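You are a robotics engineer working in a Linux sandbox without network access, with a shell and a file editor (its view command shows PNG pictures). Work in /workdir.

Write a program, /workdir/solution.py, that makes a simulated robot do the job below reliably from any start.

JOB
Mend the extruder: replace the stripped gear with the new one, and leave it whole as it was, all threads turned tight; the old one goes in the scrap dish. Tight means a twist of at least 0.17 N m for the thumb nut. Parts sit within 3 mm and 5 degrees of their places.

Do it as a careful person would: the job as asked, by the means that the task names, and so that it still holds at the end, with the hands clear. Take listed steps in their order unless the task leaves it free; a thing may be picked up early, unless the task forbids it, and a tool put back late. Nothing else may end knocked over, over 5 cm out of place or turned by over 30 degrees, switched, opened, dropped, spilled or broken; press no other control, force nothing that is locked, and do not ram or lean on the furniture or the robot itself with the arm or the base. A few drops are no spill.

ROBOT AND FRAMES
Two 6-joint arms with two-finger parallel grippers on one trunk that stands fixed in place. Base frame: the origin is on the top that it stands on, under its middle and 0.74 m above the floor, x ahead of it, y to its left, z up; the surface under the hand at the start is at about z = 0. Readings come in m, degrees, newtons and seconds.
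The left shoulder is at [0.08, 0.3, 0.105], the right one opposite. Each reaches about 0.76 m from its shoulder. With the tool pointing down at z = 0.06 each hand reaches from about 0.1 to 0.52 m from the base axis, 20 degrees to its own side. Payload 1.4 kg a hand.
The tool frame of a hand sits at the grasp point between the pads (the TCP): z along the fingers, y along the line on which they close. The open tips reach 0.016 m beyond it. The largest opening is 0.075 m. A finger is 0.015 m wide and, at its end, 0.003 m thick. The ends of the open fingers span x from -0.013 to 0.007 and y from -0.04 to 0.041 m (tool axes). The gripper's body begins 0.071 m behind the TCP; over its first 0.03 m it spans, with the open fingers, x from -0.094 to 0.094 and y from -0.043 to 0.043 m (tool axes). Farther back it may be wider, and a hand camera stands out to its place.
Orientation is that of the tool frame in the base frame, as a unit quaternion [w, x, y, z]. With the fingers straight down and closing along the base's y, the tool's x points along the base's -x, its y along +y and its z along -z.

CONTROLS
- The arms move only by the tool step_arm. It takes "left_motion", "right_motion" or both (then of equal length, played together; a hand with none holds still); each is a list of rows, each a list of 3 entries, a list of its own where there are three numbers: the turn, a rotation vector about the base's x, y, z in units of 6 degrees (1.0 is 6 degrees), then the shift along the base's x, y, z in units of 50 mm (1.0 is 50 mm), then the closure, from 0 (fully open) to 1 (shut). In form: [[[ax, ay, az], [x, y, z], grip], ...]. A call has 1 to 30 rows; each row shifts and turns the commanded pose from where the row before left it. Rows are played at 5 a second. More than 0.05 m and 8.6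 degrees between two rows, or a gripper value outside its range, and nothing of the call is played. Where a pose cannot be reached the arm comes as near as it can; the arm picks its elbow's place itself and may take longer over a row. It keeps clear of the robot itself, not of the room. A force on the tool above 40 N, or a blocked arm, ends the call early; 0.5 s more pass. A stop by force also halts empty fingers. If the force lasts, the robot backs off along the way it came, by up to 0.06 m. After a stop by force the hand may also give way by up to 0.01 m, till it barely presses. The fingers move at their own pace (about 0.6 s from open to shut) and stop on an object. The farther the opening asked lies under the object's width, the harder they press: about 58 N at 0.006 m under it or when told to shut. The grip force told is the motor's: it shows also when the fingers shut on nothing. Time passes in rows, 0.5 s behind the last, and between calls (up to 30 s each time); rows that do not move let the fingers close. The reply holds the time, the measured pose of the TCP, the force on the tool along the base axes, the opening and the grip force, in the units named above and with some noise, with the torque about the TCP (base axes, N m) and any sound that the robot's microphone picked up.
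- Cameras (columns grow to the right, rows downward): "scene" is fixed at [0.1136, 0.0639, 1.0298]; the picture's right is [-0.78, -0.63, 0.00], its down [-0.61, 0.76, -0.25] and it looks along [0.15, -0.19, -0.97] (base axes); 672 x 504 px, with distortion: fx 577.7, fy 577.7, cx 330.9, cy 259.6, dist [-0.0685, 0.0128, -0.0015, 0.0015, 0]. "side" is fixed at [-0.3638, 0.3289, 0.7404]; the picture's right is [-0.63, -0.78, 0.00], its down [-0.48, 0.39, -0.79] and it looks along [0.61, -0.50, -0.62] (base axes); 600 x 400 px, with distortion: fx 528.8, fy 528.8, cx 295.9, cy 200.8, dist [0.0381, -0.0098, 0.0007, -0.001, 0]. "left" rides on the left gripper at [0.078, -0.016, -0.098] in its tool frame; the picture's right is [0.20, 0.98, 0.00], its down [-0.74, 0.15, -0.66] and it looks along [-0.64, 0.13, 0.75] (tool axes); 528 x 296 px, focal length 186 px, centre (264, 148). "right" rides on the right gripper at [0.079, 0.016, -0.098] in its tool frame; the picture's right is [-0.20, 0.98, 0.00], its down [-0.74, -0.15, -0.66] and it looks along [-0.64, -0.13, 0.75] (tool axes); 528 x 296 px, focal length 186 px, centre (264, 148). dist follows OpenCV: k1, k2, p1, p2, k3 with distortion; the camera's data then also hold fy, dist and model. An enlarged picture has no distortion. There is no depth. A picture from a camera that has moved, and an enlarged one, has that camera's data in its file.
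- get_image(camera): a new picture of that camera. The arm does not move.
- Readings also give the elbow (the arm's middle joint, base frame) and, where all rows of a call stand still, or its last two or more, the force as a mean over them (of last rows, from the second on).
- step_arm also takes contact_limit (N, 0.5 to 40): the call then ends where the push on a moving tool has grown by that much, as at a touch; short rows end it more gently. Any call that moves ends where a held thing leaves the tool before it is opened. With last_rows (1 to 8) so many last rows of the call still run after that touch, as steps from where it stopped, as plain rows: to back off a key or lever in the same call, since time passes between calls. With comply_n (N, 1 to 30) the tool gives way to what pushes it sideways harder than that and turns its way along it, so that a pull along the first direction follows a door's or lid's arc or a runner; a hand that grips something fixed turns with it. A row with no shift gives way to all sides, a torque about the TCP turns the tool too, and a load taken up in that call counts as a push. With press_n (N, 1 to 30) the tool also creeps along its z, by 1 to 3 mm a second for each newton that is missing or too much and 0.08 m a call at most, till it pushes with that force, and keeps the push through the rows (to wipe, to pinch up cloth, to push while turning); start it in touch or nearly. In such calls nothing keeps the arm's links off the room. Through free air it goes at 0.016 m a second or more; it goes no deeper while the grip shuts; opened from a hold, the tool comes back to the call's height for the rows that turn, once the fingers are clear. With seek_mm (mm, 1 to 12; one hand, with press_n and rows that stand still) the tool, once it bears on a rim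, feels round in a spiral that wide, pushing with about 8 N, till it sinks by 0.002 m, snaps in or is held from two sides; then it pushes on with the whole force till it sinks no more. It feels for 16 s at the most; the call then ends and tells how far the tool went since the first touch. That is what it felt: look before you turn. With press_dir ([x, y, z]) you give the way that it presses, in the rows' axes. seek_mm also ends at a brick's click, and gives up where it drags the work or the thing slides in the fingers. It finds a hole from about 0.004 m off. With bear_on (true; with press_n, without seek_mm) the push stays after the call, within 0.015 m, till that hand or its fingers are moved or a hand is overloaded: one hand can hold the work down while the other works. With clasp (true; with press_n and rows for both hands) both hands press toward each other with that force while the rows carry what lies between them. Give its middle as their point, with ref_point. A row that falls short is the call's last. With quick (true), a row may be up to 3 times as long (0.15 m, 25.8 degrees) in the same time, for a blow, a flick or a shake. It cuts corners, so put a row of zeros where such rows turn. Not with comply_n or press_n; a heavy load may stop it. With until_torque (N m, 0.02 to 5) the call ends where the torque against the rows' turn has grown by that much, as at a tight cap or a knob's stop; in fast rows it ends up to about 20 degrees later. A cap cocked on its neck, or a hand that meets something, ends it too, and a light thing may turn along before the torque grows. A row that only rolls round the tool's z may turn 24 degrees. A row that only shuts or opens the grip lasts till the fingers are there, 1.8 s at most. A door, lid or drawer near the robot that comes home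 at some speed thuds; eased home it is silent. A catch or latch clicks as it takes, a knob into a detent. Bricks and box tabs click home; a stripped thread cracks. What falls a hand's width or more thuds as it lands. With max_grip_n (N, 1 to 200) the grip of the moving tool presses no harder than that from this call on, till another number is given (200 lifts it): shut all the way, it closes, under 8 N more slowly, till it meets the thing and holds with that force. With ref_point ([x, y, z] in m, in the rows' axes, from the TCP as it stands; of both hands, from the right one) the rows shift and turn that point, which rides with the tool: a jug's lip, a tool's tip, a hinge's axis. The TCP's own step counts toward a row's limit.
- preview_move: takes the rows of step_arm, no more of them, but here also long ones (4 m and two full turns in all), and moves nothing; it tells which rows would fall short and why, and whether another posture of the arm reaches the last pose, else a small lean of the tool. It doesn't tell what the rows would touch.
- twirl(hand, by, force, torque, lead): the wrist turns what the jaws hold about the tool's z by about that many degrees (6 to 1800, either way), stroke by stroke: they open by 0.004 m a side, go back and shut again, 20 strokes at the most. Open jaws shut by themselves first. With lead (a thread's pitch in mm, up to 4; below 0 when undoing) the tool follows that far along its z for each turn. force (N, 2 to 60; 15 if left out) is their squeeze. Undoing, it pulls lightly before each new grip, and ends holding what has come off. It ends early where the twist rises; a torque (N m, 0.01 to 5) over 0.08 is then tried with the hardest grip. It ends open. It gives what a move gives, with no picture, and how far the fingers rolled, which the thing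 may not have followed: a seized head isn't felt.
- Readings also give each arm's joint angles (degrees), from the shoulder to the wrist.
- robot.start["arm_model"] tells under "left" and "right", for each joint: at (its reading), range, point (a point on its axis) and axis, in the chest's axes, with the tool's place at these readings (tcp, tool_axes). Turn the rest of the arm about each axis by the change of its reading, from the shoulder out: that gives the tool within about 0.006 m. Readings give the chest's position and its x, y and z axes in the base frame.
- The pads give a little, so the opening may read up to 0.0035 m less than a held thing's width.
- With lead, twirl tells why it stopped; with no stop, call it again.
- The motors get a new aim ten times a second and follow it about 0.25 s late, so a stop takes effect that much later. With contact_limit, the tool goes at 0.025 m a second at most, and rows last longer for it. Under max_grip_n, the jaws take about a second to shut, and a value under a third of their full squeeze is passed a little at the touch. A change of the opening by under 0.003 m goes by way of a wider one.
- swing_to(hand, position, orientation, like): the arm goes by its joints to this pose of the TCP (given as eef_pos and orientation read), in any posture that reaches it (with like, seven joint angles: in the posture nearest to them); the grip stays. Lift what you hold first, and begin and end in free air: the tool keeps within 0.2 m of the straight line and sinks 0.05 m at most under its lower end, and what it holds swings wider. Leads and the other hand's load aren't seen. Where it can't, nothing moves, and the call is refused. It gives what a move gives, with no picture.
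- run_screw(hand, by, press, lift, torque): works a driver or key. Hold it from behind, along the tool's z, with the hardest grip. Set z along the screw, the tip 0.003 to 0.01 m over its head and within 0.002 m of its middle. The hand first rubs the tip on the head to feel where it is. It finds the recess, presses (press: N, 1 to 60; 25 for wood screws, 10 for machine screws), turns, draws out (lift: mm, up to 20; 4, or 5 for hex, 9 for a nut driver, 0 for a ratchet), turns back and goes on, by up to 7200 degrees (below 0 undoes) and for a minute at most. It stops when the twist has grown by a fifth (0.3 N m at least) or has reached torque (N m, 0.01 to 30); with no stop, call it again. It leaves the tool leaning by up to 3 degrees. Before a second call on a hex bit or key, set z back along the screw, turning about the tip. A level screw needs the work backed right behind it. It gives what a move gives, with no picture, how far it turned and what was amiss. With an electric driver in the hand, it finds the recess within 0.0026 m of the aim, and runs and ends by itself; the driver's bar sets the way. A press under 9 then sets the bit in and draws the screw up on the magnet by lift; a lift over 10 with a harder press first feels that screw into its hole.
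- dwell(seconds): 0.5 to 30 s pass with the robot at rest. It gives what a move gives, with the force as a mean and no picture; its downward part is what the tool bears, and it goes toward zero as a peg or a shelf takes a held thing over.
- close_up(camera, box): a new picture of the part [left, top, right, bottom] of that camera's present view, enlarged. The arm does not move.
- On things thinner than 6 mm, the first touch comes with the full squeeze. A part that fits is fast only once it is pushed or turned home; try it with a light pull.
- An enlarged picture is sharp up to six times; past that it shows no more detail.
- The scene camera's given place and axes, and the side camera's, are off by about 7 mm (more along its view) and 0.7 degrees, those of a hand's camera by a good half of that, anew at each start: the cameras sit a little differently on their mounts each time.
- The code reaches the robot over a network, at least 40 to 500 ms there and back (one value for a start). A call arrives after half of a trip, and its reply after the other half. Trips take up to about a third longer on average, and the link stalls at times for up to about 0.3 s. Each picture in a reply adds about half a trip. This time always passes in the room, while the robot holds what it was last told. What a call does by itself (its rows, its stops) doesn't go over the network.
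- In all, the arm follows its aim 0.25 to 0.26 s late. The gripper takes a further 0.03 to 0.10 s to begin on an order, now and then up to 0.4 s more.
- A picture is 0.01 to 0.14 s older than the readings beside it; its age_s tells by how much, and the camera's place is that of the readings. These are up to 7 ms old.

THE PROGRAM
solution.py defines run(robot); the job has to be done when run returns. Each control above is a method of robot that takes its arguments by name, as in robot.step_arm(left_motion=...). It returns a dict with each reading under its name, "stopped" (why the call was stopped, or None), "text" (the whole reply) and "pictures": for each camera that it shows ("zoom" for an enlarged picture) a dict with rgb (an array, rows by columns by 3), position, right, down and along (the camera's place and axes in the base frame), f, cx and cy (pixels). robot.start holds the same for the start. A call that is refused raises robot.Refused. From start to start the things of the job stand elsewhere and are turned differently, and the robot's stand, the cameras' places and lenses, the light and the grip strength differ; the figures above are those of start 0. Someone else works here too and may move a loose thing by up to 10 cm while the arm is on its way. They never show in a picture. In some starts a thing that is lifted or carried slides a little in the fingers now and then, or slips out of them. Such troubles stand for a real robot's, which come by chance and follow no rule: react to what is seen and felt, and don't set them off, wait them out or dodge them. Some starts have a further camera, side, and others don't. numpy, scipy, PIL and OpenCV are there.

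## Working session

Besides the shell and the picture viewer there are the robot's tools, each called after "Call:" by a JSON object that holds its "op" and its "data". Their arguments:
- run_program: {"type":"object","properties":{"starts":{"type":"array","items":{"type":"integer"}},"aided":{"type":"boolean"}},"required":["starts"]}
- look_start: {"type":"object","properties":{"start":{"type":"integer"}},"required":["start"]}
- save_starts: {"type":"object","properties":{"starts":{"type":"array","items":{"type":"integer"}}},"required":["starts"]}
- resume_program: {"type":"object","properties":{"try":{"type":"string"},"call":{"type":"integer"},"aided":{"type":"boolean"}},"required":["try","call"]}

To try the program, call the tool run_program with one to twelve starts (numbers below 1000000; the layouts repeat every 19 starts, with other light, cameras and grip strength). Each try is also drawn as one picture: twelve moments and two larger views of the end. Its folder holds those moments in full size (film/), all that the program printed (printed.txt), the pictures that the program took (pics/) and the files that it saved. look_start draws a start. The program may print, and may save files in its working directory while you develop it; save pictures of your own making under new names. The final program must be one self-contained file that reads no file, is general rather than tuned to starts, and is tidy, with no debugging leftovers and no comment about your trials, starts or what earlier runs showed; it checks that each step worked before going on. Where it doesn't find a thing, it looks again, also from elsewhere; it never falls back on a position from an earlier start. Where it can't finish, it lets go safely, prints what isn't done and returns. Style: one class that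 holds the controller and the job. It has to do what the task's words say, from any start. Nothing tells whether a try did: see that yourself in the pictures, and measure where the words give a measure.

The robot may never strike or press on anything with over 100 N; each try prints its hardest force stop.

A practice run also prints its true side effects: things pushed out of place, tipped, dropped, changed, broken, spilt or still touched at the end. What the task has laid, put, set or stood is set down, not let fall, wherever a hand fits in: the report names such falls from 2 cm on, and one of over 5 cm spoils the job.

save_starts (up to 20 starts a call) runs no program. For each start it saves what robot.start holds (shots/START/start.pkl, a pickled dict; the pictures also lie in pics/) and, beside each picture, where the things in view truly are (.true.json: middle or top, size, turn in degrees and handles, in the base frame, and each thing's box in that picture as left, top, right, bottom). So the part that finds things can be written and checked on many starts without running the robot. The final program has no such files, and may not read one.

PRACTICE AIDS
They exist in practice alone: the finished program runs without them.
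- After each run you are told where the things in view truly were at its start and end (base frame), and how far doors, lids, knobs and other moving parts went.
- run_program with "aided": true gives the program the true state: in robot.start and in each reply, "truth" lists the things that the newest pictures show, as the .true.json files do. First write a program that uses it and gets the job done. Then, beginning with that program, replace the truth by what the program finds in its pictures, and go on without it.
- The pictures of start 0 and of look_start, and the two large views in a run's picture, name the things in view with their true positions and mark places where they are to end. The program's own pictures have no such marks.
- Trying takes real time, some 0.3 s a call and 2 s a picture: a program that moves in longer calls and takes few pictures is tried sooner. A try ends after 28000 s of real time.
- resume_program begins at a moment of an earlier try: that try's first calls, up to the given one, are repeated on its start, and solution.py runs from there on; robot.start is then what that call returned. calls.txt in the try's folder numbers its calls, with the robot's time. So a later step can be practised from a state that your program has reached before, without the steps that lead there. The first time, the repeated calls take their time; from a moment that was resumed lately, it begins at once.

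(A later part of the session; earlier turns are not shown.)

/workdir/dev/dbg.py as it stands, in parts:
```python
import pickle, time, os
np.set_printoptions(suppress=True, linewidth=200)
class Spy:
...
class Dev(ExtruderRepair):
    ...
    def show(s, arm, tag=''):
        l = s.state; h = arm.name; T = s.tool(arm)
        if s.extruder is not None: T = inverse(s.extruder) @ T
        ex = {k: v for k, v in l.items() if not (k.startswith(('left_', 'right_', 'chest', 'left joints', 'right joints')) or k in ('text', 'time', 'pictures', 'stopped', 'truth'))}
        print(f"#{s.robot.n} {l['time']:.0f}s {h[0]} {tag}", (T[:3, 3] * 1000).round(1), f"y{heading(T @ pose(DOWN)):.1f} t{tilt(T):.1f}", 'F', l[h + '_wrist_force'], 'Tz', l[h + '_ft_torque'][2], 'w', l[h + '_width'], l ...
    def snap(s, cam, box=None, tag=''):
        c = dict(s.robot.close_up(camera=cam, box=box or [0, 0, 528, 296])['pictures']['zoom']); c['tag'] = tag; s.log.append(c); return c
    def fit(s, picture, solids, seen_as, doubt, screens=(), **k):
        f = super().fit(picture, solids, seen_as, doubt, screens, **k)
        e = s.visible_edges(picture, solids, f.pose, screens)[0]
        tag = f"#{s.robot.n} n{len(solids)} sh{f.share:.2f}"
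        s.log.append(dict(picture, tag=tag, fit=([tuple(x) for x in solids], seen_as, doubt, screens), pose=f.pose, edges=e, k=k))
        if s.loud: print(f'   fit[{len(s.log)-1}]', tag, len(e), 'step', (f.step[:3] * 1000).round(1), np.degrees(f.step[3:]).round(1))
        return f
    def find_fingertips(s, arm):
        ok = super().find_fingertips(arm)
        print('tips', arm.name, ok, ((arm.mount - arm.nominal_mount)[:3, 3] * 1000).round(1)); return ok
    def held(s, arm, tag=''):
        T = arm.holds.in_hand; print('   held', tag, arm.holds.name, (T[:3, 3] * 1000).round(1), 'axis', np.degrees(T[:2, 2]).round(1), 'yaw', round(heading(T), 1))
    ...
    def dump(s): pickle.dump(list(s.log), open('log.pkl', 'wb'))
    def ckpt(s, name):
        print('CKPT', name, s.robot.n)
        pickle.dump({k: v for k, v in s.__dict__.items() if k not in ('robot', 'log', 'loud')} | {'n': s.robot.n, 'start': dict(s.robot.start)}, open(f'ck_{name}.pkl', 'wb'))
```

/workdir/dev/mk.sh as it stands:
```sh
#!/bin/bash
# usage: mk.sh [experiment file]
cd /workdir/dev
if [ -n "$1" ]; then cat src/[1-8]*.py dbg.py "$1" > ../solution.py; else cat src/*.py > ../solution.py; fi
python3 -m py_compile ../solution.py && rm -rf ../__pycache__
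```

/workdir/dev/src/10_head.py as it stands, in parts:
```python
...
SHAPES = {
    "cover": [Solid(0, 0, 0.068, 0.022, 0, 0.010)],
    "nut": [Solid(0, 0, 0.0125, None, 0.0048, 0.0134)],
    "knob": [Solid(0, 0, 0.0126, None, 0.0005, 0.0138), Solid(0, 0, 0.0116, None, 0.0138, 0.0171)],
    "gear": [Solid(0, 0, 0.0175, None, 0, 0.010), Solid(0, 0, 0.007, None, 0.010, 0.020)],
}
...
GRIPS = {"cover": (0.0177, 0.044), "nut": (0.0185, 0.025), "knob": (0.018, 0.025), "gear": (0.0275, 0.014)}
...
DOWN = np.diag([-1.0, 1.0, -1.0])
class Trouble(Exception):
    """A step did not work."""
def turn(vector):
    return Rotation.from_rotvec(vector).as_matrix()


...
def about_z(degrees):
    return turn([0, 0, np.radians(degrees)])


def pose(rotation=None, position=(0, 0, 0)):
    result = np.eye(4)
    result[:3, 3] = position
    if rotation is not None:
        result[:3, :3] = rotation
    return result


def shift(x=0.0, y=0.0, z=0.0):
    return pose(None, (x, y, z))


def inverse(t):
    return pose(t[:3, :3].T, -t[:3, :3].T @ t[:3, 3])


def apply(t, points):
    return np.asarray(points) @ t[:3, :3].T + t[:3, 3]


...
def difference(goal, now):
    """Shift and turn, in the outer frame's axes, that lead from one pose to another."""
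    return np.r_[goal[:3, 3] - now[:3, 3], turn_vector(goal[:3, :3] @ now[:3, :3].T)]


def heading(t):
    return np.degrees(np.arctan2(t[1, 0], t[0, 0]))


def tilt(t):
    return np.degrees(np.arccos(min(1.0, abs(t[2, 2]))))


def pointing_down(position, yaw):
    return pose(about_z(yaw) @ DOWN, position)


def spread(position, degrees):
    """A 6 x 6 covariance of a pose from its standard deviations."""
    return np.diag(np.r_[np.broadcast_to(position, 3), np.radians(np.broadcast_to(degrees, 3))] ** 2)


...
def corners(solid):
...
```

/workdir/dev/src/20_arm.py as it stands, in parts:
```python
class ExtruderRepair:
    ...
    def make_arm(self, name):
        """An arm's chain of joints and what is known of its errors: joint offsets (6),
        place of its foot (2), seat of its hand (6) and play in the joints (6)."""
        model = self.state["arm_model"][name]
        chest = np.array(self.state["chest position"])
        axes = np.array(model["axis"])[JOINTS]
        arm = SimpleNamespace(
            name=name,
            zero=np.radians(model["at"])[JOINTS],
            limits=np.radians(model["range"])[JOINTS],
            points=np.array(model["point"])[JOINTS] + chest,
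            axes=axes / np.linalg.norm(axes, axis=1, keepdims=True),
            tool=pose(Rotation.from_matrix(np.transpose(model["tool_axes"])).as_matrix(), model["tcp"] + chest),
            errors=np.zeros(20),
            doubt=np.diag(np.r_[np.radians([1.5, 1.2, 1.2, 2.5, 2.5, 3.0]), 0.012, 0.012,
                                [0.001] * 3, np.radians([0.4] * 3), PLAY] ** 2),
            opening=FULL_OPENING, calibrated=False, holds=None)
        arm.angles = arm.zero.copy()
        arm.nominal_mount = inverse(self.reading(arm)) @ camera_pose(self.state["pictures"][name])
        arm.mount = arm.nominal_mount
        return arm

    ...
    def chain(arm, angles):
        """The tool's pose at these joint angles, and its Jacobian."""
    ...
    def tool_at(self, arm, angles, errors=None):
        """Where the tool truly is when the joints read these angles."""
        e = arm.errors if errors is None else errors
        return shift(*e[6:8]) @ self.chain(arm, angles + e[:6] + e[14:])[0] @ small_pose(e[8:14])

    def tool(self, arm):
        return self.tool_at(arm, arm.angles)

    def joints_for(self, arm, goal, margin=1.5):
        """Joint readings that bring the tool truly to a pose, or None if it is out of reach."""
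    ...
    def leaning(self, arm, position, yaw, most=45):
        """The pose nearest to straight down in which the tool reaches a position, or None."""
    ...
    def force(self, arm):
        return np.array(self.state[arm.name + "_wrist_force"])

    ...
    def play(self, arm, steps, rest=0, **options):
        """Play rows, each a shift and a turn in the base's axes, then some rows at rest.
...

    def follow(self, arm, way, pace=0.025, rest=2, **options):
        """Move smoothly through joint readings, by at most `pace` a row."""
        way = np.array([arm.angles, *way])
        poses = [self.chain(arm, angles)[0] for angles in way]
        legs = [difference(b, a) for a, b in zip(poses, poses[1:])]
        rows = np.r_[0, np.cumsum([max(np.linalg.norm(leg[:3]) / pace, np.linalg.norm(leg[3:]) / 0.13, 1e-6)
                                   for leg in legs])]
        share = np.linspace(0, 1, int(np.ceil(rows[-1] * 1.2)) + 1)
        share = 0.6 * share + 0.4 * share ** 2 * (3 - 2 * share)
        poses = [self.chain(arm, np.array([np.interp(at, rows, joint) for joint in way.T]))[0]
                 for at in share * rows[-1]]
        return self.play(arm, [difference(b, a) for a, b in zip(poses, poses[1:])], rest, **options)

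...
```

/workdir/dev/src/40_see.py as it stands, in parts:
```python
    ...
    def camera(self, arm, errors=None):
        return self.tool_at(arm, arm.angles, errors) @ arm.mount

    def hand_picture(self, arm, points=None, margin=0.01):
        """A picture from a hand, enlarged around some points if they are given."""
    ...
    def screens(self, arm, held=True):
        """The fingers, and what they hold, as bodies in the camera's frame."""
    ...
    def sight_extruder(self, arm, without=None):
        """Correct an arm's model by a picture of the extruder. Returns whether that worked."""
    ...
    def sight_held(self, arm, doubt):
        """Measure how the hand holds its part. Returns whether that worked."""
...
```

View /tmp/m1.png

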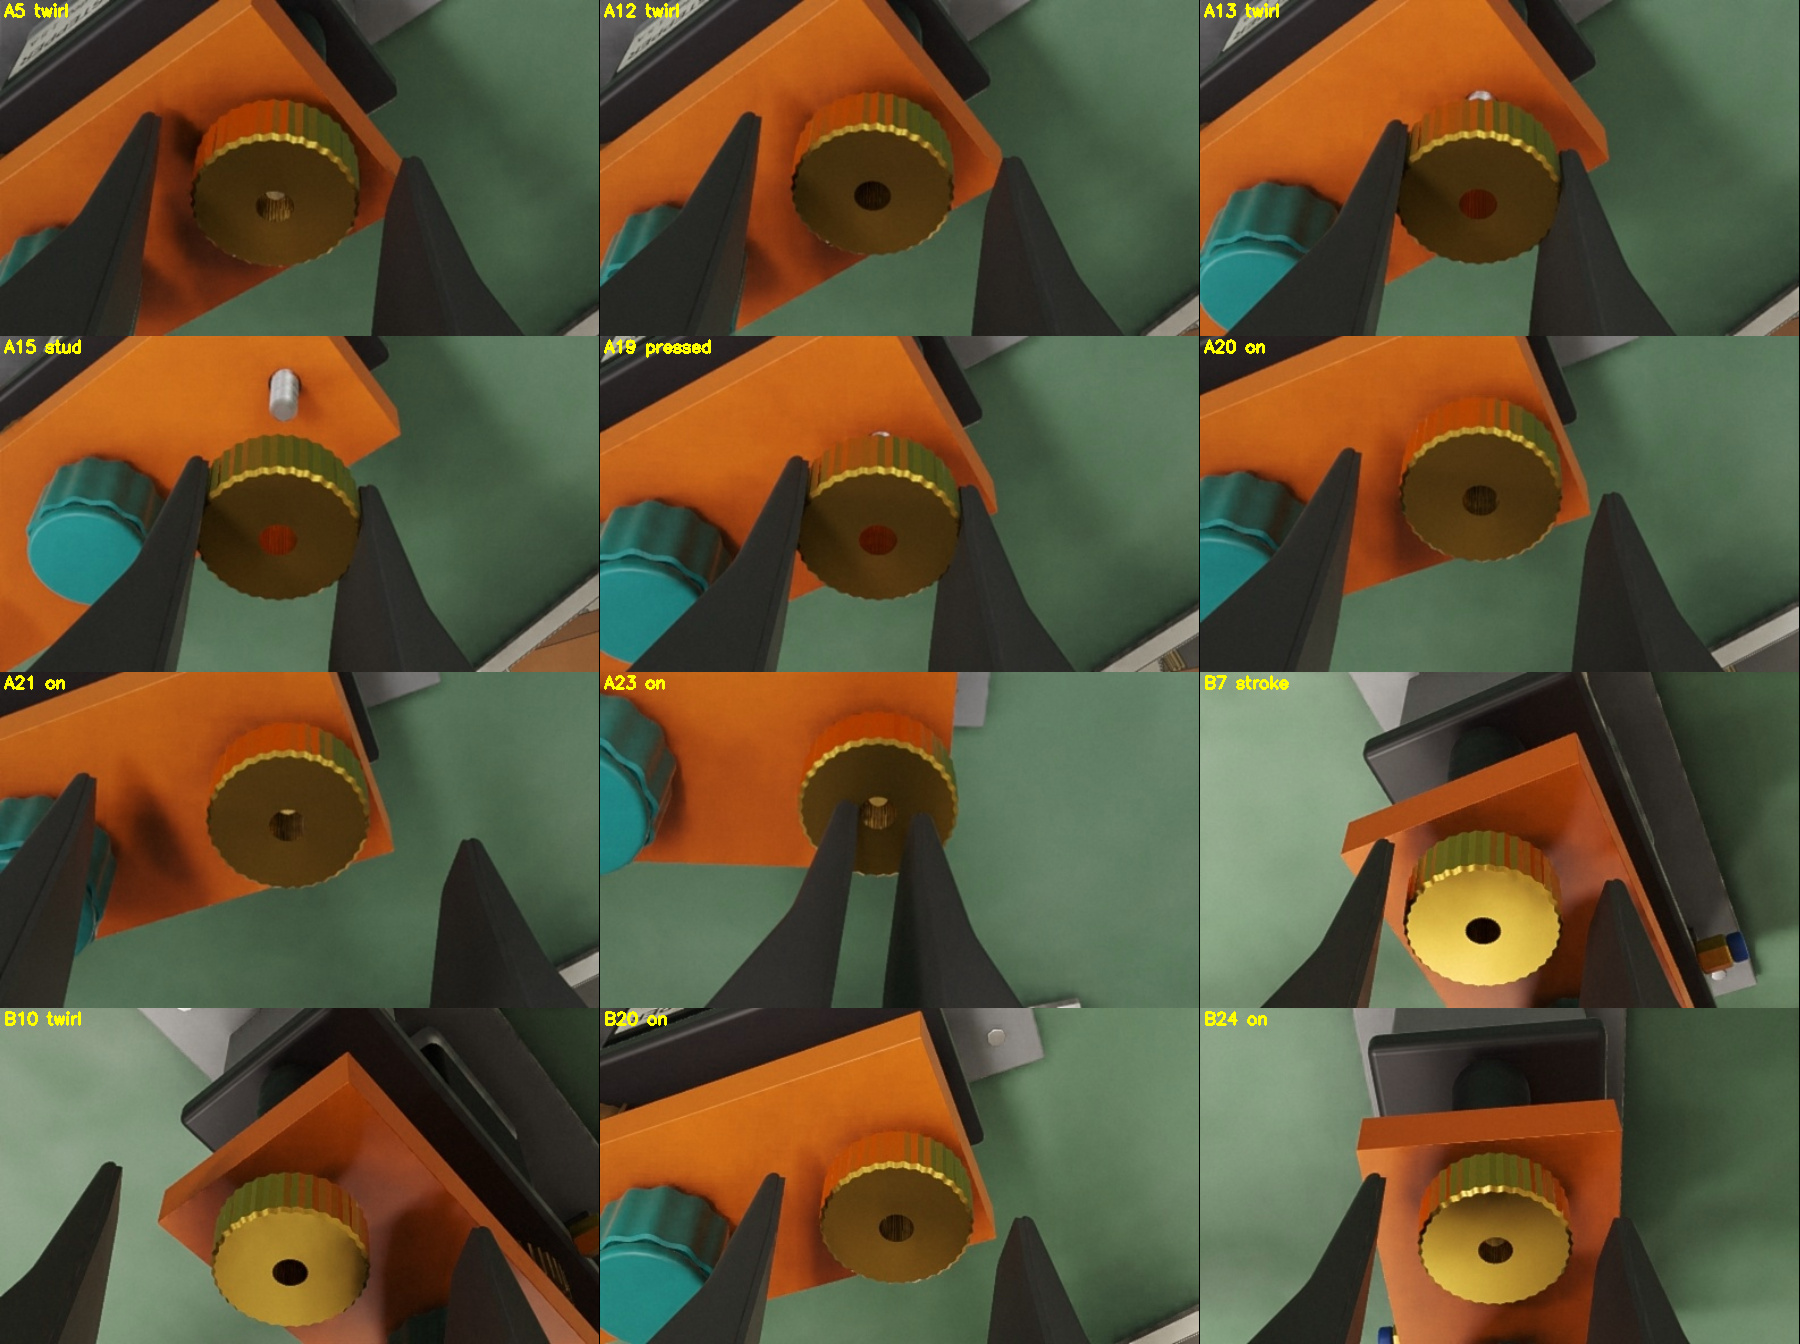

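```bash
cd /workdir/dev; python3 - <<'E'
s=open('src/20_arm.py').read()
s=s.replace("""        arm.angles = arm.zero.copy()
""","""        arm.angles = arm.aim = arm.zero
""")
a=s.index("    def follow(self"); 
s=s[:a]+'''    def follow(self, arm, way, pace=0.025, roll=0.13, rest=2, touching=False, grip_first=False, **options):
        """Move smoothly through joint readings, by at most `pace` and `roll` a row.

        `arm.aim` is where the soft joints would rest if nothing held the tool: while it
        is `touching`, the tool presses the harder the farther it stays from there.
        """
        way = np.array([arm.aim, *way])
        poses = [self.chain(arm, angles)[0] for angles in way]
        legs = [difference(b, a) for a, b in zip(poses, poses[1:])]
        rows = np.r_[0, np.cumsum([max(np.linalg.norm(leg[:3]) / pace, np.linalg.norm(leg[3:]) / roll, 1e-6)
                                   for leg in legs])]
        share = np.linspace(0, 1, int(np.ceil(rows[-1] * 1.2)) + 1)
        share = np.r_[[0] * grip_first, 0.6 * share + 0.4 * share ** 2 * (3 - 2 * share)]
        poses = [self.chain(arm, np.array([np.interp(at, rows, joint) for joint in way.T]))[0]
                 for at in share * rows[-1]]
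        steps = [difference(b, a).round(7) for a, b in zip(poses, poses[1:])]
        stopped = self.play(arm, steps, rest, **options, **({"quick": True} if roll > 0.14 else {}))
        arm.aim = way[-1] if touching and not stopped else arm.angles
        return stopped

    def aim(self, arm):
        return self.tool_at(arm, arm.aim)

    def move(self, arm, goal, **options):
        """Move the tool in a straight line to a pose."""
        now = self.aim(arm)
        step = difference(goal, now)
        count = int(max(np.linalg.norm(step[:3]) / 0.015, np.linalg.norm(step[3:]) / 0.15)) + 1
        way = [self.joints_for(arm, pose(turn(step[3:] * k) @ now[:3, :3], now[:3, 3] + step[:3] * k), 0.6)
               for k in np.arange(1, count + 1) / count]
        if way[-1] is None:
            raise Trouble(f"the {arm.name} hand does not reach {goal[:3, 3].round(3)}")
        return self.follow(arm, [angles for angles in way if angles is not None], **options)

    def settle(self, arm, goal, within=0.0006, tries=6):
        """Move to a pose in free air, and correct what the joints' friction leaves over."""
        for _ in range(tries):
            miss = difference(goal, self.tool(arm))
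            level = np.linalg.norm(miss[3:]) < 0.012
            if level and np.linalg.norm(miss[:2]) < within and abs(miss[2]) < 1.5 * within:
                return
            if np.linalg.norm(miss[:3]) > 0.005 or np.linalg.norm(miss[3:]) > 0.04:
                stopped = self.move(arm, goal)
            else:
                stopped = self.play(arm, [miss * np.repeat([0.7, 0.2 if level else 0.7], 3)], rest=2)
                arm.aim = arm.angles
            if stopped:
                raise Trouble(f"the {arm.name} hand was stopped: {stopped}")

    def set_opening(self, arm, opening, rest=1, **options):
        arm.opening = opening
        self.play(arm, [], rest, **options)

'''
open('src/20_arm.py','w').write(s)
s=open('dbg.py').read()
s=s.replace("np.set_printoptions","import builtins\nLOGF = open('log.txt', 'w', buffering=1)\ndef print(*a): builtins.print(*a, file=LOGF)\nnp.set_printoptions",1)
s=s.replace("'F', l[h + '_wrist_force']","'d', (difference(s.aim(arm), s.tool(arm))[:3] * 1000).round(1), 'F', l.get(h + '_mean force', l[h + '_wrist_force'])")
open('dbg.py','w').write(s)
E
cat > e4.py <<'E'
def run(robot):
    j=Dev(robot); j.loud=False
    try: go(j,int(os.getcwd().split('start')[-1])//19)
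    except Exception:
        import traceback; print(traceback.format_exc()[-900:])
    finally: j.dump()
B=[198,90,330,164]
def go(j,v):
    a=j.arms[0]
    j.extruder=E=pose(about_z(-90),[.235,.03,0])
    j.move(a,pointing_down([0.25,0.25,0.15],-30))
    j.find_fingertips(a)
    for x,y,yaw in ((.245,.04,0),(.245,.02,-50),(.24,.06,30)):
        j.move(a,j.leaning(a,[x,y,.155],yaw)); j.sight_extruder(a); a.calibrated=True
    print(np.degrees(a.errors[:6]).round(2),(a.errors[6:11]*1000).round(1))
    def approach(p,yaw,extra=0.012):
        h,w=GRIPS[p.kind]; c=apply(E@p.seat,[0,0,h])
        a.opening=w+extra
        j.move(a,j.leaning(a,np.r_[c[:2],max(c[2]+.03,.14)],yaw)); j.settle(a,pointing_down(c+[0,0,.02],yaw),0.001); j.sight_extruder(a)
        j.settle(a,pointing_down(c,yaw)); j.sight_extruder(a); j.settle(a,pointing_down(c,yaw)); j.show(a,'at '+p.name)
        return c
    def nut(p,tag=''):
        j.sight_extruder(a,without=p)
        sol=SHAPES['nut']; T=E@p.seat
        pic=j.hand_picture(a,apply(T,corners(sol[0])),.008)
        f=j.fit(pic,sol,inverse(j.camera(a))@T,spread([.0007,.0007,.003],[2,2,.1]),j.screens(a,False))
        S=inverse(E)@j.camera(a)@f.pose; print('   nut',tag,(S[:3,3]*1000).round(1),round(tilt(S),1),round(f.share,2)); p.seat=shift(p.seat[0,3],0,S[2,3]); return S[2,3]
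    def foot(p,tag):
        j.sight_extruder(a); j.sight_held(a,spread(.0015,2)); S=inverse(E)@j.tool(a)@p.in_hand
        j.show(a,tag); print('   foot',(S[:3,3]*1000).round(1),round(tilt(S),1),'in hand',(p.in_hand[:3,3]*1000).round(1))
    def back(c,y):
        a.opening=.036; j.move(a,pointing_down(c,y),roll=.3,grip_first=True,rest=1)
    def stroke(c,y,opening=.02,roll=.3,**k):
        a.opening=opening; return j.move(a,pointing_down(c,y),roll=roll,grip_first=True,rest=0,touching=True,**k)
    def off(p,c,y0=-130,y1=30,loud=True):
        back(c,y0)
        for k in range(30):
            stroke(c,y1); c=c+[0,0,.0008*(y1-y0)/360]
            if k>=16:
                z0=j.tool(a)[2,3]
                j.move(a,pointing_down(c+[0,0,.007],y1),touching=True); j.show(a,f'pull {k}')
                if j.tool(a)[2,3]-z0>.0055: break
                j.move(a,pointing_down(c,y1),touching=True,rest=0)
            back(c,y0)
            if loud and k%4==3 or k>=16: j.show(a,f'back {k}'); nut(p)
        a.opening=0.015; p.mounted=False; a.holds=p; p.in_hand=pose(DOWN,[0,0,.0185]); p.seat=shift(p.seat[0,3],0,.092); foot(p,'off')
    def up(d): j.move(a,shift(0,0,d)@pointing_down(j.tool(a)[:3,3],heading(j.tool(a)@pose(DOWN))),pace=.008); j.show(a,'up')
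    def over(p,h,yaw):
        T=pointing_down([0,0,0],yaw); f=(T@p.in_hand)[:3,3]
        return shift(*(apply(E@p.seat,[0,0,h])-f))@T
    def down(n,d,lim,tag='down'):
        for i in range(n):
            j.move(a,shift(0,0,-d)@j.aim(a),touching=True); j.show(a,tag)
            if j.force(a)[2]>lim: break
    def park(p,xy,yaw):
        h=GRIPS[p.kind][0]
        j.move(a,j.leaning(a,[*xy,.15],yaw)); j.settle(a,pointing_down([*xy,h+.006],yaw),.002); j.show(a,'over table')
        down(8,.002,4)
        j.set_opening(a,GRIPS[p.kind][1]+.014); a.holds=None; j.show(a,'open'); j.snap('left',[176,80,352,179],'parked')
        j.move(a,j.leaning(a,[*xy,.15],yaw))
    def grip(p):
        j.set_opening(a,0,rest=2); j.sight_extruder(a); p.mounted=False; a.holds=p; p.in_hand=inverse(j.tool(a))@E@p.seat; j.show(a,'shut'); j.held(a)
    if v==0:
        p=j.parts['first thumb nut']; c=approach(p,-40); nut(p)
        j.set_opening(a,0,rest=2); j.show(a,'shut')
        for i in range(14):
            j.move(a,pointing_down(c,-40+2*(i+1)),touching=True); j.show(a,'loosen')
        back(c,30); j.set_opening(a,0,rest=2)
        for i in range(45):
            j.move(a,pointing_down(c,30-3*(i+1)),touching=True); j.show(a,'tighten')
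            if 'heard' in j.state: break
    if v in (1,5):
        p=j.parts['first thumb nut']; c=approach(p,-40); nut(p)
        off(p,c); up(.02); j.sight_held(a,spread(.002,2)); j.held(a); j.sight_extruder(a)
        j.settle(a,over(p,.015,30)); j.sight_extruder(a); j.settle(a,over(p,.015,30)); foot(p,'over stud')
        for i in range(7):
            j.move(a,shift(0,0,-.002)@j.aim(a),touching=True); foot(p,'down')
            if j.force(a)[2]>(6 if v==1 else 3): break
        c=j.aim(a)[:3,3]
        for y in (-10,-50,-90,-130):
            j.move(a,pointing_down(c,y),touching=True); foot(p,'turn')
        if v==1:
            c=j.tool(a)[:3,3]
            j.move(a,pointing_down(c+[0,0,.007],y),touching=True); foot(p,'pull')
            j.move(a,pointing_down(c,y),touching=True); foot(p,'unpull')
        a.holds=None; p.mounted=True; p.seat=shift(p.seat[0,3],0,.099)
        j.set_opening(a,.036); c=j.tool(a)[:3,3]
        for k in range(26):
            back(c,30); j.show(a,f'back {k}'); z=nut(p); c=apply(E@p.seat,[0,0,.0185])
            s=stroke(c-[0,0,.001],-130,roll=.3 if z>.093 else .06,**({} if z>.093 else dict(until_torque=.15))); j.show(a,'turned')
            if s: break
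    if v==2:
        p=j.parts['feed knob']; c=approach(p,-40); grip(p)
        for turnby in (0,45,100):
            up(.03); j.snap('left',B,'shaft'); j.sight_held(a,spread(.002,2)); j.held(a); j.sight_extruder(a)
            j.settle(a,over(p,.016,-40-turnby)); j.sight_extruder(a); j.settle(a,over(p,.016,-40-turnby)); foot(p,'over shaft')
            down(16,.002,25); foot(p,'pushed')
        up(.03); park(p,(.28,.22),-30)
        j.move(a,j.leaning(a,[.235,.04,.14],-40)); j.set_opening(a,.075); j.snap('left',B,'shaft'); j.snap('left',[220,100,308,150],'shaft')
    if v in (3,4):
        p=j.parts['feed knob']; c=approach(p,-40); grip(p); up(.03); park(p,(.30,.25),-30)
        for name,xy in (('first thumb nut',(.24,.2)),('second thumb nut',(.30,.18))):
            p=j.parts[name]; c=approach(p,-40); off(p,c,-120,40,False); up(.025); park(p,xy,-30)
        p=j.parts['cover']
        j.move(a,j.leaning(a,[.235,.03,.14],-60)); j.set_opening(a,.075); j.snap('left',[176,80,352,179],'pins')
        c=approach(p,-90,.014); grip(p); j.ckpt('cover')
        for i in range(12):
            j.move(a,shift(0,0,.003)@j.aim(a),touching=True); j.show(a,'pull')
        j.snap('left'); foot(p,'off'); a.aim=a.angles
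        park(p,(.36,.33),-60)
        a.opening=.075
        for yaw in (-90,-30,30):
            j.move(a,j.leaning(a,[.235,.025,.135],yaw)); j.sight_extruder(a); j.snap('left',[209,100,319,162],'inside')
        j.ckpt('open')
E
./mk.sh e4.py
```

```text
(no output)
```

Call:
{"op": "run_program", "data": {"starts": [0,19,38,57,95]}}

```text
start 0: the program ran to its end; ended at 103 s after 79 calls; force stops 0; side effects: ex nut0 is still touched; picture: runs/013_start0/film.png
truly, at the start (base frame, m): new gear middle [0.113, -0.08, 0.01], turned -165.0 degrees; extruder cover middle [0.235, 0.03, 0.087], turned -90.0 degrees; thumb nut middle [0.235, 0.086, 0.099], turned -90.0 degrees; thumb nut middle [0.235, -0.026, 0.099], turned -90.0 degrees; feed knob middle [0.235, 0.039, 0.103], turned -90.0 degrees; stripped gear middle [0.235, 0.015, 0.069], turned -90.0 degrees; scrap top [0.222, -0.133, 0.004], turned -176.0 degrees; scrap dish middle [0.222, -0.133, 0.013], turned -176.0 degrees; leaflet middle [0.531, -0.01, 0.133], turned -72.0 degrees; filament spool middle [0.615, -0.51, 0.033], turned 144.0 degrees; stock carton middle [0.615, 0.55, 0.055], turned -95.0 degrees
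truly, at the end (base frame, m): new gear middle [0.113, -0.08, 0.01], turned -165.0 degrees; extruder cover middle [0.235, 0.03, 0.087], turned -90.0 degrees; thumb nut middle [0.235, 0.086, 0.099], turned -143.0 degrees; thumb nut middle [0.235, -0.026, 0.099], turned -90.0 degrees; feed knob middle [0.235, 0.039, 0.103], turned -90.0 degrees; stripped gear middle [0.235, 0.015, 0.069], turned -90.0 degrees; scrap top [0.222, -0.133, 0.004], turned -176.0 degrees; scrap dish middle [0.222, -0.133, 0.013], turned -176.0 degrees; leaflet middle [0.531, -0.01, 0.133], turned -72.0 degrees; filament spool middle [0.615, -0.51, 0.033], turned 144.0 degrees

start 19: the program ran to its end; ended at 341 s after 168 calls; force stops 0; side effects: ex nut0 is still touched; picture: runs/013_start19/film.png
truly, at the start (base frame, m): new gear middle [0.113, -0.08, 0.01], turned -165.0 degrees; extruder cover middle [0.235, 0.03, 0.087], turned -90.0 degrees; thumb nut middle [0.235, 0.086, 0.099], turned -90.0 degrees; thumb nut middle [0.235, -0.026, 0.099], turned -90.0 degrees; feed knob middle [0.235, 0.039, 0.103], turned -90.0 degrees; stripped gear middle [0.235, 0.015, 0.069], turned -90.0 degrees; scrap top [0.222, -0.133, 0.004], turned -176.0 degrees; scrap dish middle [0.222, -0.133, 0.013], turned -176.0 degrees; leaflet middle [0.531, -0.01, 0.133], turned -72.0 degrees; filament spool middle [0.615, -0.51, 0.033], turned 144.0 degrees; stock carton middle [0.615, 0.55, 0.055], turned -95.0 degrees
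truly, at the end (base frame, m): new gear middle [0.113, -0.08, 0.01], turned -165.0 degrees; extruder cover middle [0.235, 0.03, 0.087], turned -90.0 degrees; thumb nut middle [0.235, 0.086, 0.099], turned 64.0 degrees; thumb nut middle [0.235, -0.026, 0.099], turned -90.0 degrees; feed knob middle [0.235, 0.039, 0.103], turned -90.0 degrees; stripped gear middle [0.235, 0.015, 0.069], turned -90.0 degrees; scrap top [0.222, -0.133, 0.004], turned -176.0 degrees; scrap dish middle [0.222, -0.133, 0.013], turned -176.0 degrees; leaflet middle [0.531, -0.01, 0.133], turned -72.0 degrees; filament spool middle [0.615, -0.51, 0.033], turned 144.0 degrees

start 38: the program ran to its end; ended at 149 s after 130 calls; force stops 0; side effects: none; picture: runs/013_start38/film.png
truly, at the start (base frame, m): new gear middle [0.113, -0.08, 0.01], turned -165.0 degrees; extruder cover middle [0.235, 0.03, 0.087], turned -90.0 degrees; thumb nut middle [0.235, 0.086, 0.099], turned -90.0 degrees; thumb nut middle [0.235, -0.026, 0.099], turned -90.0 degrees; feed knob middle [0.235, 0.039, 0.103], turned -90.0 degrees; stripped gear middle [0.235, 0.015, 0.069], turned -90.0 degrees; scrap top [0.222, -0.133, 0.004], turned -176.0 degrees; scrap dish middle [0.222, -0.133, 0.013], turned -176.0 degrees; leaflet middle [0.531, -0.01, 0.133], turned -72.0 degrees; filament spool middle [0.615, -0.51, 0.033], turned 144.0 degrees; stock carton middle [0.615, 0.55, 0.055], turned -95.0 degrees
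truly, at the end (base frame, m): new gear middle [0.113, -0.08, 0.01], turned -165.0 degrees; extruder cover middle [0.235, 0.03, 0.087], turned -90.0 degrees; thumb nut middle [0.235, 0.086, 0.099], turned -90.0 degrees; thumb nut middle [0.235, -0.026, 0.099], turned -90.0 degrees; feed knob middle [0.282, 0.218, 0.009], turned -78.0 degrees; stripped gear middle [0.235, 0.015, 0.069], turned -90.0 degrees; scrap top [0.222, -0.133, 0.004], turned -176.0 degrees; scrap dish middle [0.222, -0.133, 0.013], turned -176.0 degrees; leaflet middle [0.531, -0.01, 0.133], turned -72.0 degrees; filament spool middle [0.615, -0.51, 0.033], turned 144.0 degrees

start 57: the program ran to its end; ended at 427 s after 193 calls; force stops 0; side effects: none; picture: runs/013_start57/film.png
truly, at the start (base frame, m): new gear middle [0.113, -0.08, 0.01], turned -165.0 degrees; extruder cover middle [0.235, 0.03, 0.087], turned -90.0 degrees; thumb nut middle [0.235, 0.086, 0.099], turned -90.0 degrees; thumb nut middle [0.235, -0.026, 0.099], turned -90.0 degrees; feed knob middle [0.235, 0.039, 0.103], turned -90.0 degrees; stripped gear middle [0.235, 0.015, 0.069], turned -90.0 degrees; scrap top [0.222, -0.133, 0.004], turned -176.0 degrees; scrap dish middle [0.222, -0.133, 0.013], turned -176.0 degrees; leaflet middle [0.531, -0.01, 0.133], turned -72.0 degrees; filament spool middle [0.615, -0.51, 0.033], turned 144.0 degrees; stock carton middle [0.615, 0.55, 0.055], turned -95.0 degrees
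truly, at the end (base frame, m): new gear middle [0.113, -0.08, 0.01], turned -165.0 degrees; extruder cover middle [0.362, 0.329, 0.005], turned -60.0 degrees; thumb nut middle [0.243, 0.198, 0.007], turned -7.0 degrees; thumb nut middle [0.301, 0.179, 0.007], turned 109.0 degrees; feed knob middle [0.299, 0.249, 0.009], turned -80.0 degrees; stripped gear middle [0.235, 0.015, 0.069], turned -90.0 degrees; scrap top [0.222, -0.133, 0.004], turned -176.0 degrees; scrap dish middle [0.222, -0.133, 0.013], turned -176.0 degrees; leaflet middle [0.531, -0.01, 0.133], turned -72.0 degrees; filament spool middle [0.615, -0.51, 0.033], turned 144.0 degrees

start 95: the program ran to its end; ended at 348 s after 161 calls; force stops 0; side effects: ex nut0 is still touched; picture: runs/013_start95/film.png
truly, at the start (base frame, m): new gear middle [0.113, -0.08, 0.01], turned -165.0 degrees; extruder cover middle [0.235, 0.03, 0.087], turned -90.0 degrees; thumb nut middle [0.235, 0.086, 0.099], turned -90.0 degrees; thumb nut middle [0.235, -0.026, 0.099], turned -90.0 degrees; feed knob middle [0.235, 0.039, 0.103], turned -90.0 degrees; stripped gear middle [0.235, 0.015, 0.069], turned -90.0 degrees; scrap top [0.222, -0.133, 0.004], turned -176.0 degrees; scrap dish middle [0.222, -0.133, 0.013], turned -176.0 degrees; leaflet middle [0.531, -0.01, 0.133], turned -72.0 degrees; filament spool middle [0.615, -0.51, 0.033], turned 144.0 degrees; stock carton middle [0.615, 0.55, 0.055], turned -95.0 degrees
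truly, at the end (base frame, m): new gear middle [0.113, -0.08, 0.01], turned -165.0 degrees; extruder cover middle [0.235, 0.03, 0.087], turned -90.0 degrees; thumb nut middle [0.235, 0.086, 0.099], turned 58.0 degrees; thumb nut middle [0.235, -0.026, 0.099], turned -90.0 degrees; feed knob middle [0.235, 0.039, 0.103], turned -90.0 degrees; stripped gear middle [0.235, 0.015, 0.069], turned -90.0 degrees; scrap top [0.222, -0.133, 0.004], turned -176.0 degrees; scrap dish middle [0.222, -0.133, 0.013], turned -176.0 degrees; leaflet middle [0.531, -0.01, 0.133], turned -72.0 degrees; filament spool middle [0.615, -0.51, 0.033], turned 144.0 degrees
```

```bash
cd /workdir/runs; echo S0; grep -E 'loosen|tighten|shut|nut ' 013_start0/log.txt | sed -E 's/^#([0-9]+) [0-9]+s l //; s/\[[^]]*\] (y[-0-9.]+) t[0-9.]+ d \[[^]]*\] F \[[^]]*\]/\1/; s/ w 0.02[0-9]* / /' | paste - - - | cut -c1-200; echo S19; cut -c1-150 013_start19/log.txt | sed -n '1,200p' | grep -v -E 'back (5|6|7|9|10|11|13) ' | head -90
```

```text
S0
at first thumb nut y49.9 Tz 0.02 w 0.037 0.0  	   nut  [-56.2  -0.4  92.7] 0.7 0.97	shut y49.7 Tz -0.02 57.9  
loosen y50.5 Tz -0.09 58.3  	loosen y53.2 Tz -0.09 58.2  	loosen y54.1 Tz -0.05 58.0  
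loosen y56.6 Tz -0.1 58.0  	loosen y58.5 Tz -0.12 57.5  	loosen y61.0 Tz -0.08 58.1  
loosen y62.8 Tz -0.08 58.4  	loosen y64.4 Tz -0.05 58.3  	loosen y66.4 Tz -0.04 58.5  
loosen y68.4 Tz -0.06 57.9  	loosen y70.9 Tz -0.1 58.1  	loosen y72.5 Tz -0.05 57.7  
loosen y74.8 Tz -0.04 57.7  	loosen y76.7 Tz -0.07 57.7  	tighten y118.9 Tz 0.04 58.0  
tighten y116.1 Tz 0.04 57.8  	tighten y113.1 Tz 0.04 58.2  	tighten y110.3 Tz 0.11 58.8  
tighten y107.1 Tz 0.1 58.6  	tighten y103.8 Tz 0.09 57.9  	tighten y102.0 Tz 0.14 58.2  
tighten y98.5 Tz 0.09 58.0  	tighten y96.0 Tz 0.15 57.5  	tighten y93.0 Tz 0.15 57.7  
tighten y89.5 Tz 0.1 58.1  	tighten y87.1 Tz 0.16 57.9  	tighten y84.1 Tz 0.19 58.2  
tighten y81.4 Tz 0.24 58.3  	tighten y78.4 Tz 0.3 58.2  	tighten y75.7 Tz 0.34 58.2  
tighten y72.7 Tz 0.36 58.6  	tighten y70.2 Tz 0.38 57.8  	tighten y67.4 Tz 0.42 58.1  
tighten y64.4 Tz 0.47 58.0  	tighten y61.6 Tz 0.45 58.5  	tighten y59.2 Tz 0.46 57.9  
tighten y56.2 Tz 0.56 57.7  	tighten y53.6 Tz 0.59 57.7  	tighten y50.4 Tz 0.66 57.8  
tighten y47.4 Tz 0.55 57.9  	tighten y43.7 Tz 0.49 57.9  	tighten y40.7 Tz 0.5 58.0  
tighten y38.2 Tz 0.53 58.6  	tighten y35.7 Tz 0.57 58.5  	tighten y32.7 Tz 0.64 57.6  
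tighten y30.2 Tz 0.71 58.7  	tighten y27.4 Tz 0.76 57.5  	tighten y23.8 Tz 0.67 58.0  
tighten y20.8 Tz 0.64 58.0  	tighten y17.1 Tz 0.53 58.2  	tighten y14.7 Tz 0.62 58.0  
tighten y12.0 Tz 0.71 58.3  	tighten y9.5 Tz 0.77 58.0  	tighten y6.4 Tz 0.77 57.7  
tighten y3.3 Tz 0.67 58.3  	tighten y-0.2 Tz 0.65 58.2  	tighten y-4.0 Tz 0.51 58.5  
tighten y-7.2 Tz 0.5 57.6  	tighten y-9.6 Tz 0.53 57.9  	
S19
tips left True [6.5 0.  0.4]
[ 0.02  0.56  0.2   0.49  0.   -2.73] [ 2.7 -1.1 -0.4  0.1 -0. ]
#16 26s l at first thumb nut [-55.8  -0.  111. ] y49.8 t0.3 d [-0.4  0.2 -0.1] F [1.31, -1.26, 0.66] Tz 0.04 w 0.037 0.0  
   nut  [-56.4  -0.6  93.1] 0.5 1.0
#27 61s l back 3 [-56.    0.5 112.8] y-40.0 t0.2 d [0. 0. 0.] F [1.4, -0.8, 0.7] Tz -0.03 w 0.0356 0.1  
   nut  [-56.6   0.4  94.3] 0.7 0.98
   nut  [-56.5   0.3  95.5] 0.6 0.97
   nut  [-56.6   0.3  96.9] 0.6 0.96
#57 153s l back 15 [-55.8   0.2 115.7] y-39.9 t0.0 d [0. 0. 0.] F [1.6, -1.2, 1.2] Tz -0.01 w 0.0356 0.0  
   nut  [-56.3   0.2  97.5] 0.6 0.97
#61 159s l pull 16 [-55.7   1.2 121.9] y118.5 t0.7 d [-1.2  0.3  1.7] F [0.1, 0.31, -1.27] Tz -0.05 w 0.024 34.3  
#63 159s l off [-55.    0.9 123.1] y118.4 t0.6 d [-0.6  0.3  1.4] F [0.1, 0.31, -1.27] Tz -0.05 w 0.024 34.3  
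   foot [-54.7   0.2 104.6] 0.5 in hand [ 1.   0.1 18.4]
#64 162s l up [-54.1   1.  142.6] y117.9 t0.7 d [0. 0. 0.] F [-1.49, 1.3, -1.66] Tz 0.02 w 0.0238 57.2  
   held  first thumb nut [ 1.1  0.  18.3] axis [-0.4  0. ] yaw 180.0
#75 172s l over stud [-56.4   0.3 125.7] y119.9 t0.3 d [ 0.5 -0.   0.1] F [1.23, -1.69, 0.14] Tz 0.0 w 0.0238 57.0  
   foot [-55.8  -0.7 107.5] 0.5 in hand [ 1.2  0.  18.2]
#78 175s l down [-56.4   0.6 124.8] y120.0 t0.3 d [ 0.1 -0.2 -1. ] F [0.62, -1.28, 0.26] Tz -0.03 w 0.0238 56.5  
   foot [-55.7  -0.4 106.6] 0.6 in hand [ 1.2  0.  18.2]
#81 177s l down [-56.5   0.4 122.5] y120.0 t0.3 d [ 0.5 -0.2 -0.6] F [0.85, -0.57, 0.97] Tz -0.03 w 0.0238 57.5  
   foot [-55.8  -0.6 104.3] 0.6 in hand [ 1.2  0.  18.2]
#84 180s l down [-56.6   0.6 120.7] y120.0 t0.4 d [ 0.2 -0.3 -0.7] F [-0.02, -0.51, 0.18] Tz -0.02 w 0.0238 57.6  
   foot [-55.8  -0.4 102.6] 0.6 in hand [ 1.3  0.  18.1]
#87 182s l down [-56.5   0.5 119.1] y120.0 t0.4 d [ 0.5  0.1 -1.2] F [0.78, -0.61, 0.56] Tz -0.01 w 0.0238 56.9  
   foot [-55.7  -0.6 101. ] 0.7 in hand [ 1.3 -0.  18.1]
#90 185s l down [-56.4   0.9 117.8] y120.0 t0.4 d [ 0.   0.  -1.6] F [-0.06, -0.19, 0.55] Tz -0.04 w 0.0238 57.5  
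   foot [-55.6  -0.2  99.7] 0.7 in hand [ 1.4  0.  18.1]
#93 188s l down [-56.4   0.8 115.2] y120.3 t0.3 d [ 0.2  0.1 -0.9] F [1.23, -0.92, 3.3] Tz 0.02 w 0.0238 56.7  
   foot [-55.6  -0.4  97.2] 0.5 in hand [ 1.4  0.  18. ]
#96 190s l down [-56.4   0.8 115.1] y120.4 t0.4 d [ 0.4  0.1 -2.6] F [2.24, -1.62, 10.96] Tz -0.04 w 0.0238 57.4  
   foot [-55.6  -0.4  97.2] 0.6 in hand [ 1.4  0.1 17.9]
#99 194s l turn [-55.6   1.1 115.4] y81.9 t0.6 d [ 0.9  1.1 -3.2] F [-0.73, 0.3, 4.75] Tz 0.09 w 0.0238 56.9  
   foot [-55.8  -0.4  97.3] 0.7 in hand [ 1.3  0.1 18.1]
#102 198s l turn [-55.4   0.7 115.4] y41.6 t0.3 d [ 0.4  1.7 -3. ] F [0.36, 0.56, 6.77] Tz 0.07 w 0.0238 56.5  
   foot [-56.4  -0.3  97.4] 0.5 in hand [ 1.4  0.  18. ]
#105 202s l turn [-55.1   0.1 115.5] y1.7 t0.7 d [-0.   0.8 -3.2] F [-0.33, -0.9, 9.77] Tz 0.07 w 0.0238 57.9  
   foot [-56.7   0.1  97.7] 0.8 in hand [ 1.4  0.1 17.8]
#108 205s l turn [-55.1  -0.4 114.9] y-38.6 t0.6 d [ 1.1  0.8 -3. ] F [-0.97, -1.53, 10.35] Tz 0.04 w 0.0238 57.0  
   foot [-56.3   0.4  96.9] 0.6 in hand [ 1.3  0.  17.9]
#111 208s l pull [-55.3  -0.7 116. ] y-38.8 t1.0 d [0.5 0.4 5.1] F [-1.24, 5.4, -17.68] Tz 0.06 w 0.0238 57.0  
   foot [-56.7   0.1  98. ] 0.8 in hand [ 1.4  0.  18. ]
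#114 211s l unpull [-55.1  -0.5 115.1] y-38.7 t1.0 d [ 0.5  0.2 -0.2] F [2.47, -0.82, 1.86] Tz 0.03 w 0.0238 57.3  
   foot [-56.5   0.4  97.1] 0.8 in hand [ 1.4  0.  18. ]
#116 217s l back 0 [-54.8  -0.1 115.1] y119.9 t0.7 d [0. 0. 0.] F [1.7, -1.0, 0.6] Tz 0.0 w 0.0356 0.1  
   nut  [-55.6  -0.5  97.1] 0.6 0.96
#119 222s l turned [-58.1   1.5 116.1] y-36.4 t0.4 d [-1.3 -1.9 -1.6] F [-1.2, -0.4, 3.6] Tz 0.04 w 0.0238 34.2  
#120 226s l back 1 [-55.8  -0.2 115.2] y119.9 t0.2 d [0. 0. 0.] F [1.7, -1.9, 1.0] Tz -0.02 w 0.0359 0.0  
   nut  [-55.5  -0.5  96.8] 0.6 0.98
#123 230s l turned [-57.7   1.5 116.1] y-36.5 t0.2 d [-1.1 -1.3 -1.9] F [-0.9, -1.8, 5.2] Tz 0.03 w 0.024 35.0  
#124 235s l back 2 [-55.7   0.1 115.9] y120.0 t0.1 d [0. 0. 0.] F [0.7, -1.4, 0.1] Tz 0.02 w 0.0359 0.0  
   nut  [-55.4  -0.4  96.5] 0.7 0.98
#127 240s l turned [-57.7   1.  116.3] y-36.7 t0.2 d [-0.5 -1.3 -2.2] F [-0.1, -0.1, 6.8] Tz 0.04 w 0.024 39.6  
#128 244s l back 3 [-55.4   0.8 115.9] y120.2 t0.4 d [0. 0. 0.] F [1.1, -1.4, 0.1] Tz -0.06 w 0.0359 0.1  
   nut  [-55.4  -0.5  96.2] 0.7 0.99
#131 249s l turned [-56.9   0.6 115.8] y-37.0 t1.0 d [-0.6 -0.7 -2.2] F [-1.7, -0.8, 10.1] Tz 0.05 w 0.0238 38.9  
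#132 254s l back 4 [-56.8   0.  113.9] y119.6 t0.4 d [0. 0. 0.] F [-0.4, 0.8, -0.8] Tz -0.02 w 0.0356 0.1  
   nut  [-55.6  -0.5  95.6] 0.6 0.98
#135 258s l turned [-56.7   0.5 114.9] y-36.4 t0.7 d [-0.3 -0.4 -1.9] F [-0.8, -1.7, 4.2] Tz 0.05 w 0.024 38.8  
   nut  [-55.6  -0.5  95.3] 0.6 0.96
#139 268s l turned [-56.4   0.5 114.7] y-37.6 t0.7 d [-0.7 -0.4 -1.9] F [-1.0, -1.9, 6.7] Tz 0.04 w 0.0238 39.5  
   nut  [-55.6  -0.4  95. ] 0.5 0.98
#143 277s l turned [-57.7   0.9 114. ] y-36.8 t0.9 d [-0.6 -1.2 -1.5] F [-1.6, -2.3, 6.5] Tz 0.03 w 0.024 34.4  
   nut  [-55.6  -0.5  94.6] 0.6 1.0
#147 286s l turned [-57.5   1.2 113.7] y-37.3 t0.8 d [-1.2 -1.3 -1.6] F [-0.9, -0.9, 6.9] Tz 0.01 w 0.024 38.9  
#148 291s l back 8 [-55.9   0.1 112.4] y120.1 t0.2 d [0. 0. 0.] F [-0.9, 0.5, -0.9] Tz -0.02 w 0.0359 0.0  
   nut  [-55.5  -0.5  94.3] 0.6 0.99
#151 296s l turned [-56.8   0.4 113.5] y-36.6 t0.7 d [-0.3 -0.6 -1.7] F [-1.4, -1.0, 4.5] Tz 0.06 w 0.0238 38.7  
   nut  [-55.6  -0.5  93.9] 0.6 0.98
#155 305s l turned [-56.5   0.2 114.3] y-36.4 t0.9 d [-0.2 -0.5 -2.9] F [-0.7, -1.2, 10.3] Tz 0.03 w 0.024 36.3  
   nut  [-55.6  -0.5  93.6] 0.5 0.99
#159 315s l turned [-57.5   0.7 112.1] y-37.3 t0.7 d [-0.7 -1.4 -1.1] F [-1.2, -0.8, 3.2] Tz 0.02 w 0.0238 39.2  
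   nut  [-55.6  -0.4  93.1] 0.6 0.99
#163 324s l turned [-57.7   1.  113.1] y-36.4 t0.7 d [-1.  -1.5 -2.5] F [-2.7, -0.6, 5.2] Tz 0.07 w 0.024 33.6  
#164 328s l back 12 [-55.7  -0.  111.6] y120.1 t0.3 d [0. 0. 0.] F [1.7, -0.8, 0.3] Tz -0.02 w 0.0359 0.1  
   nut  [-55.5  -0.4  92.9] 0.6 0.99
#168 341s l turned [-56.7  -0.1 112.1] y-2.3 t0.2 d [0. 0. 0.] F [-0.9, 0.9, 0.4] Tz -0.07 w 0.0238 38.6 stopped in row 14 (left hand): the torque gre
```

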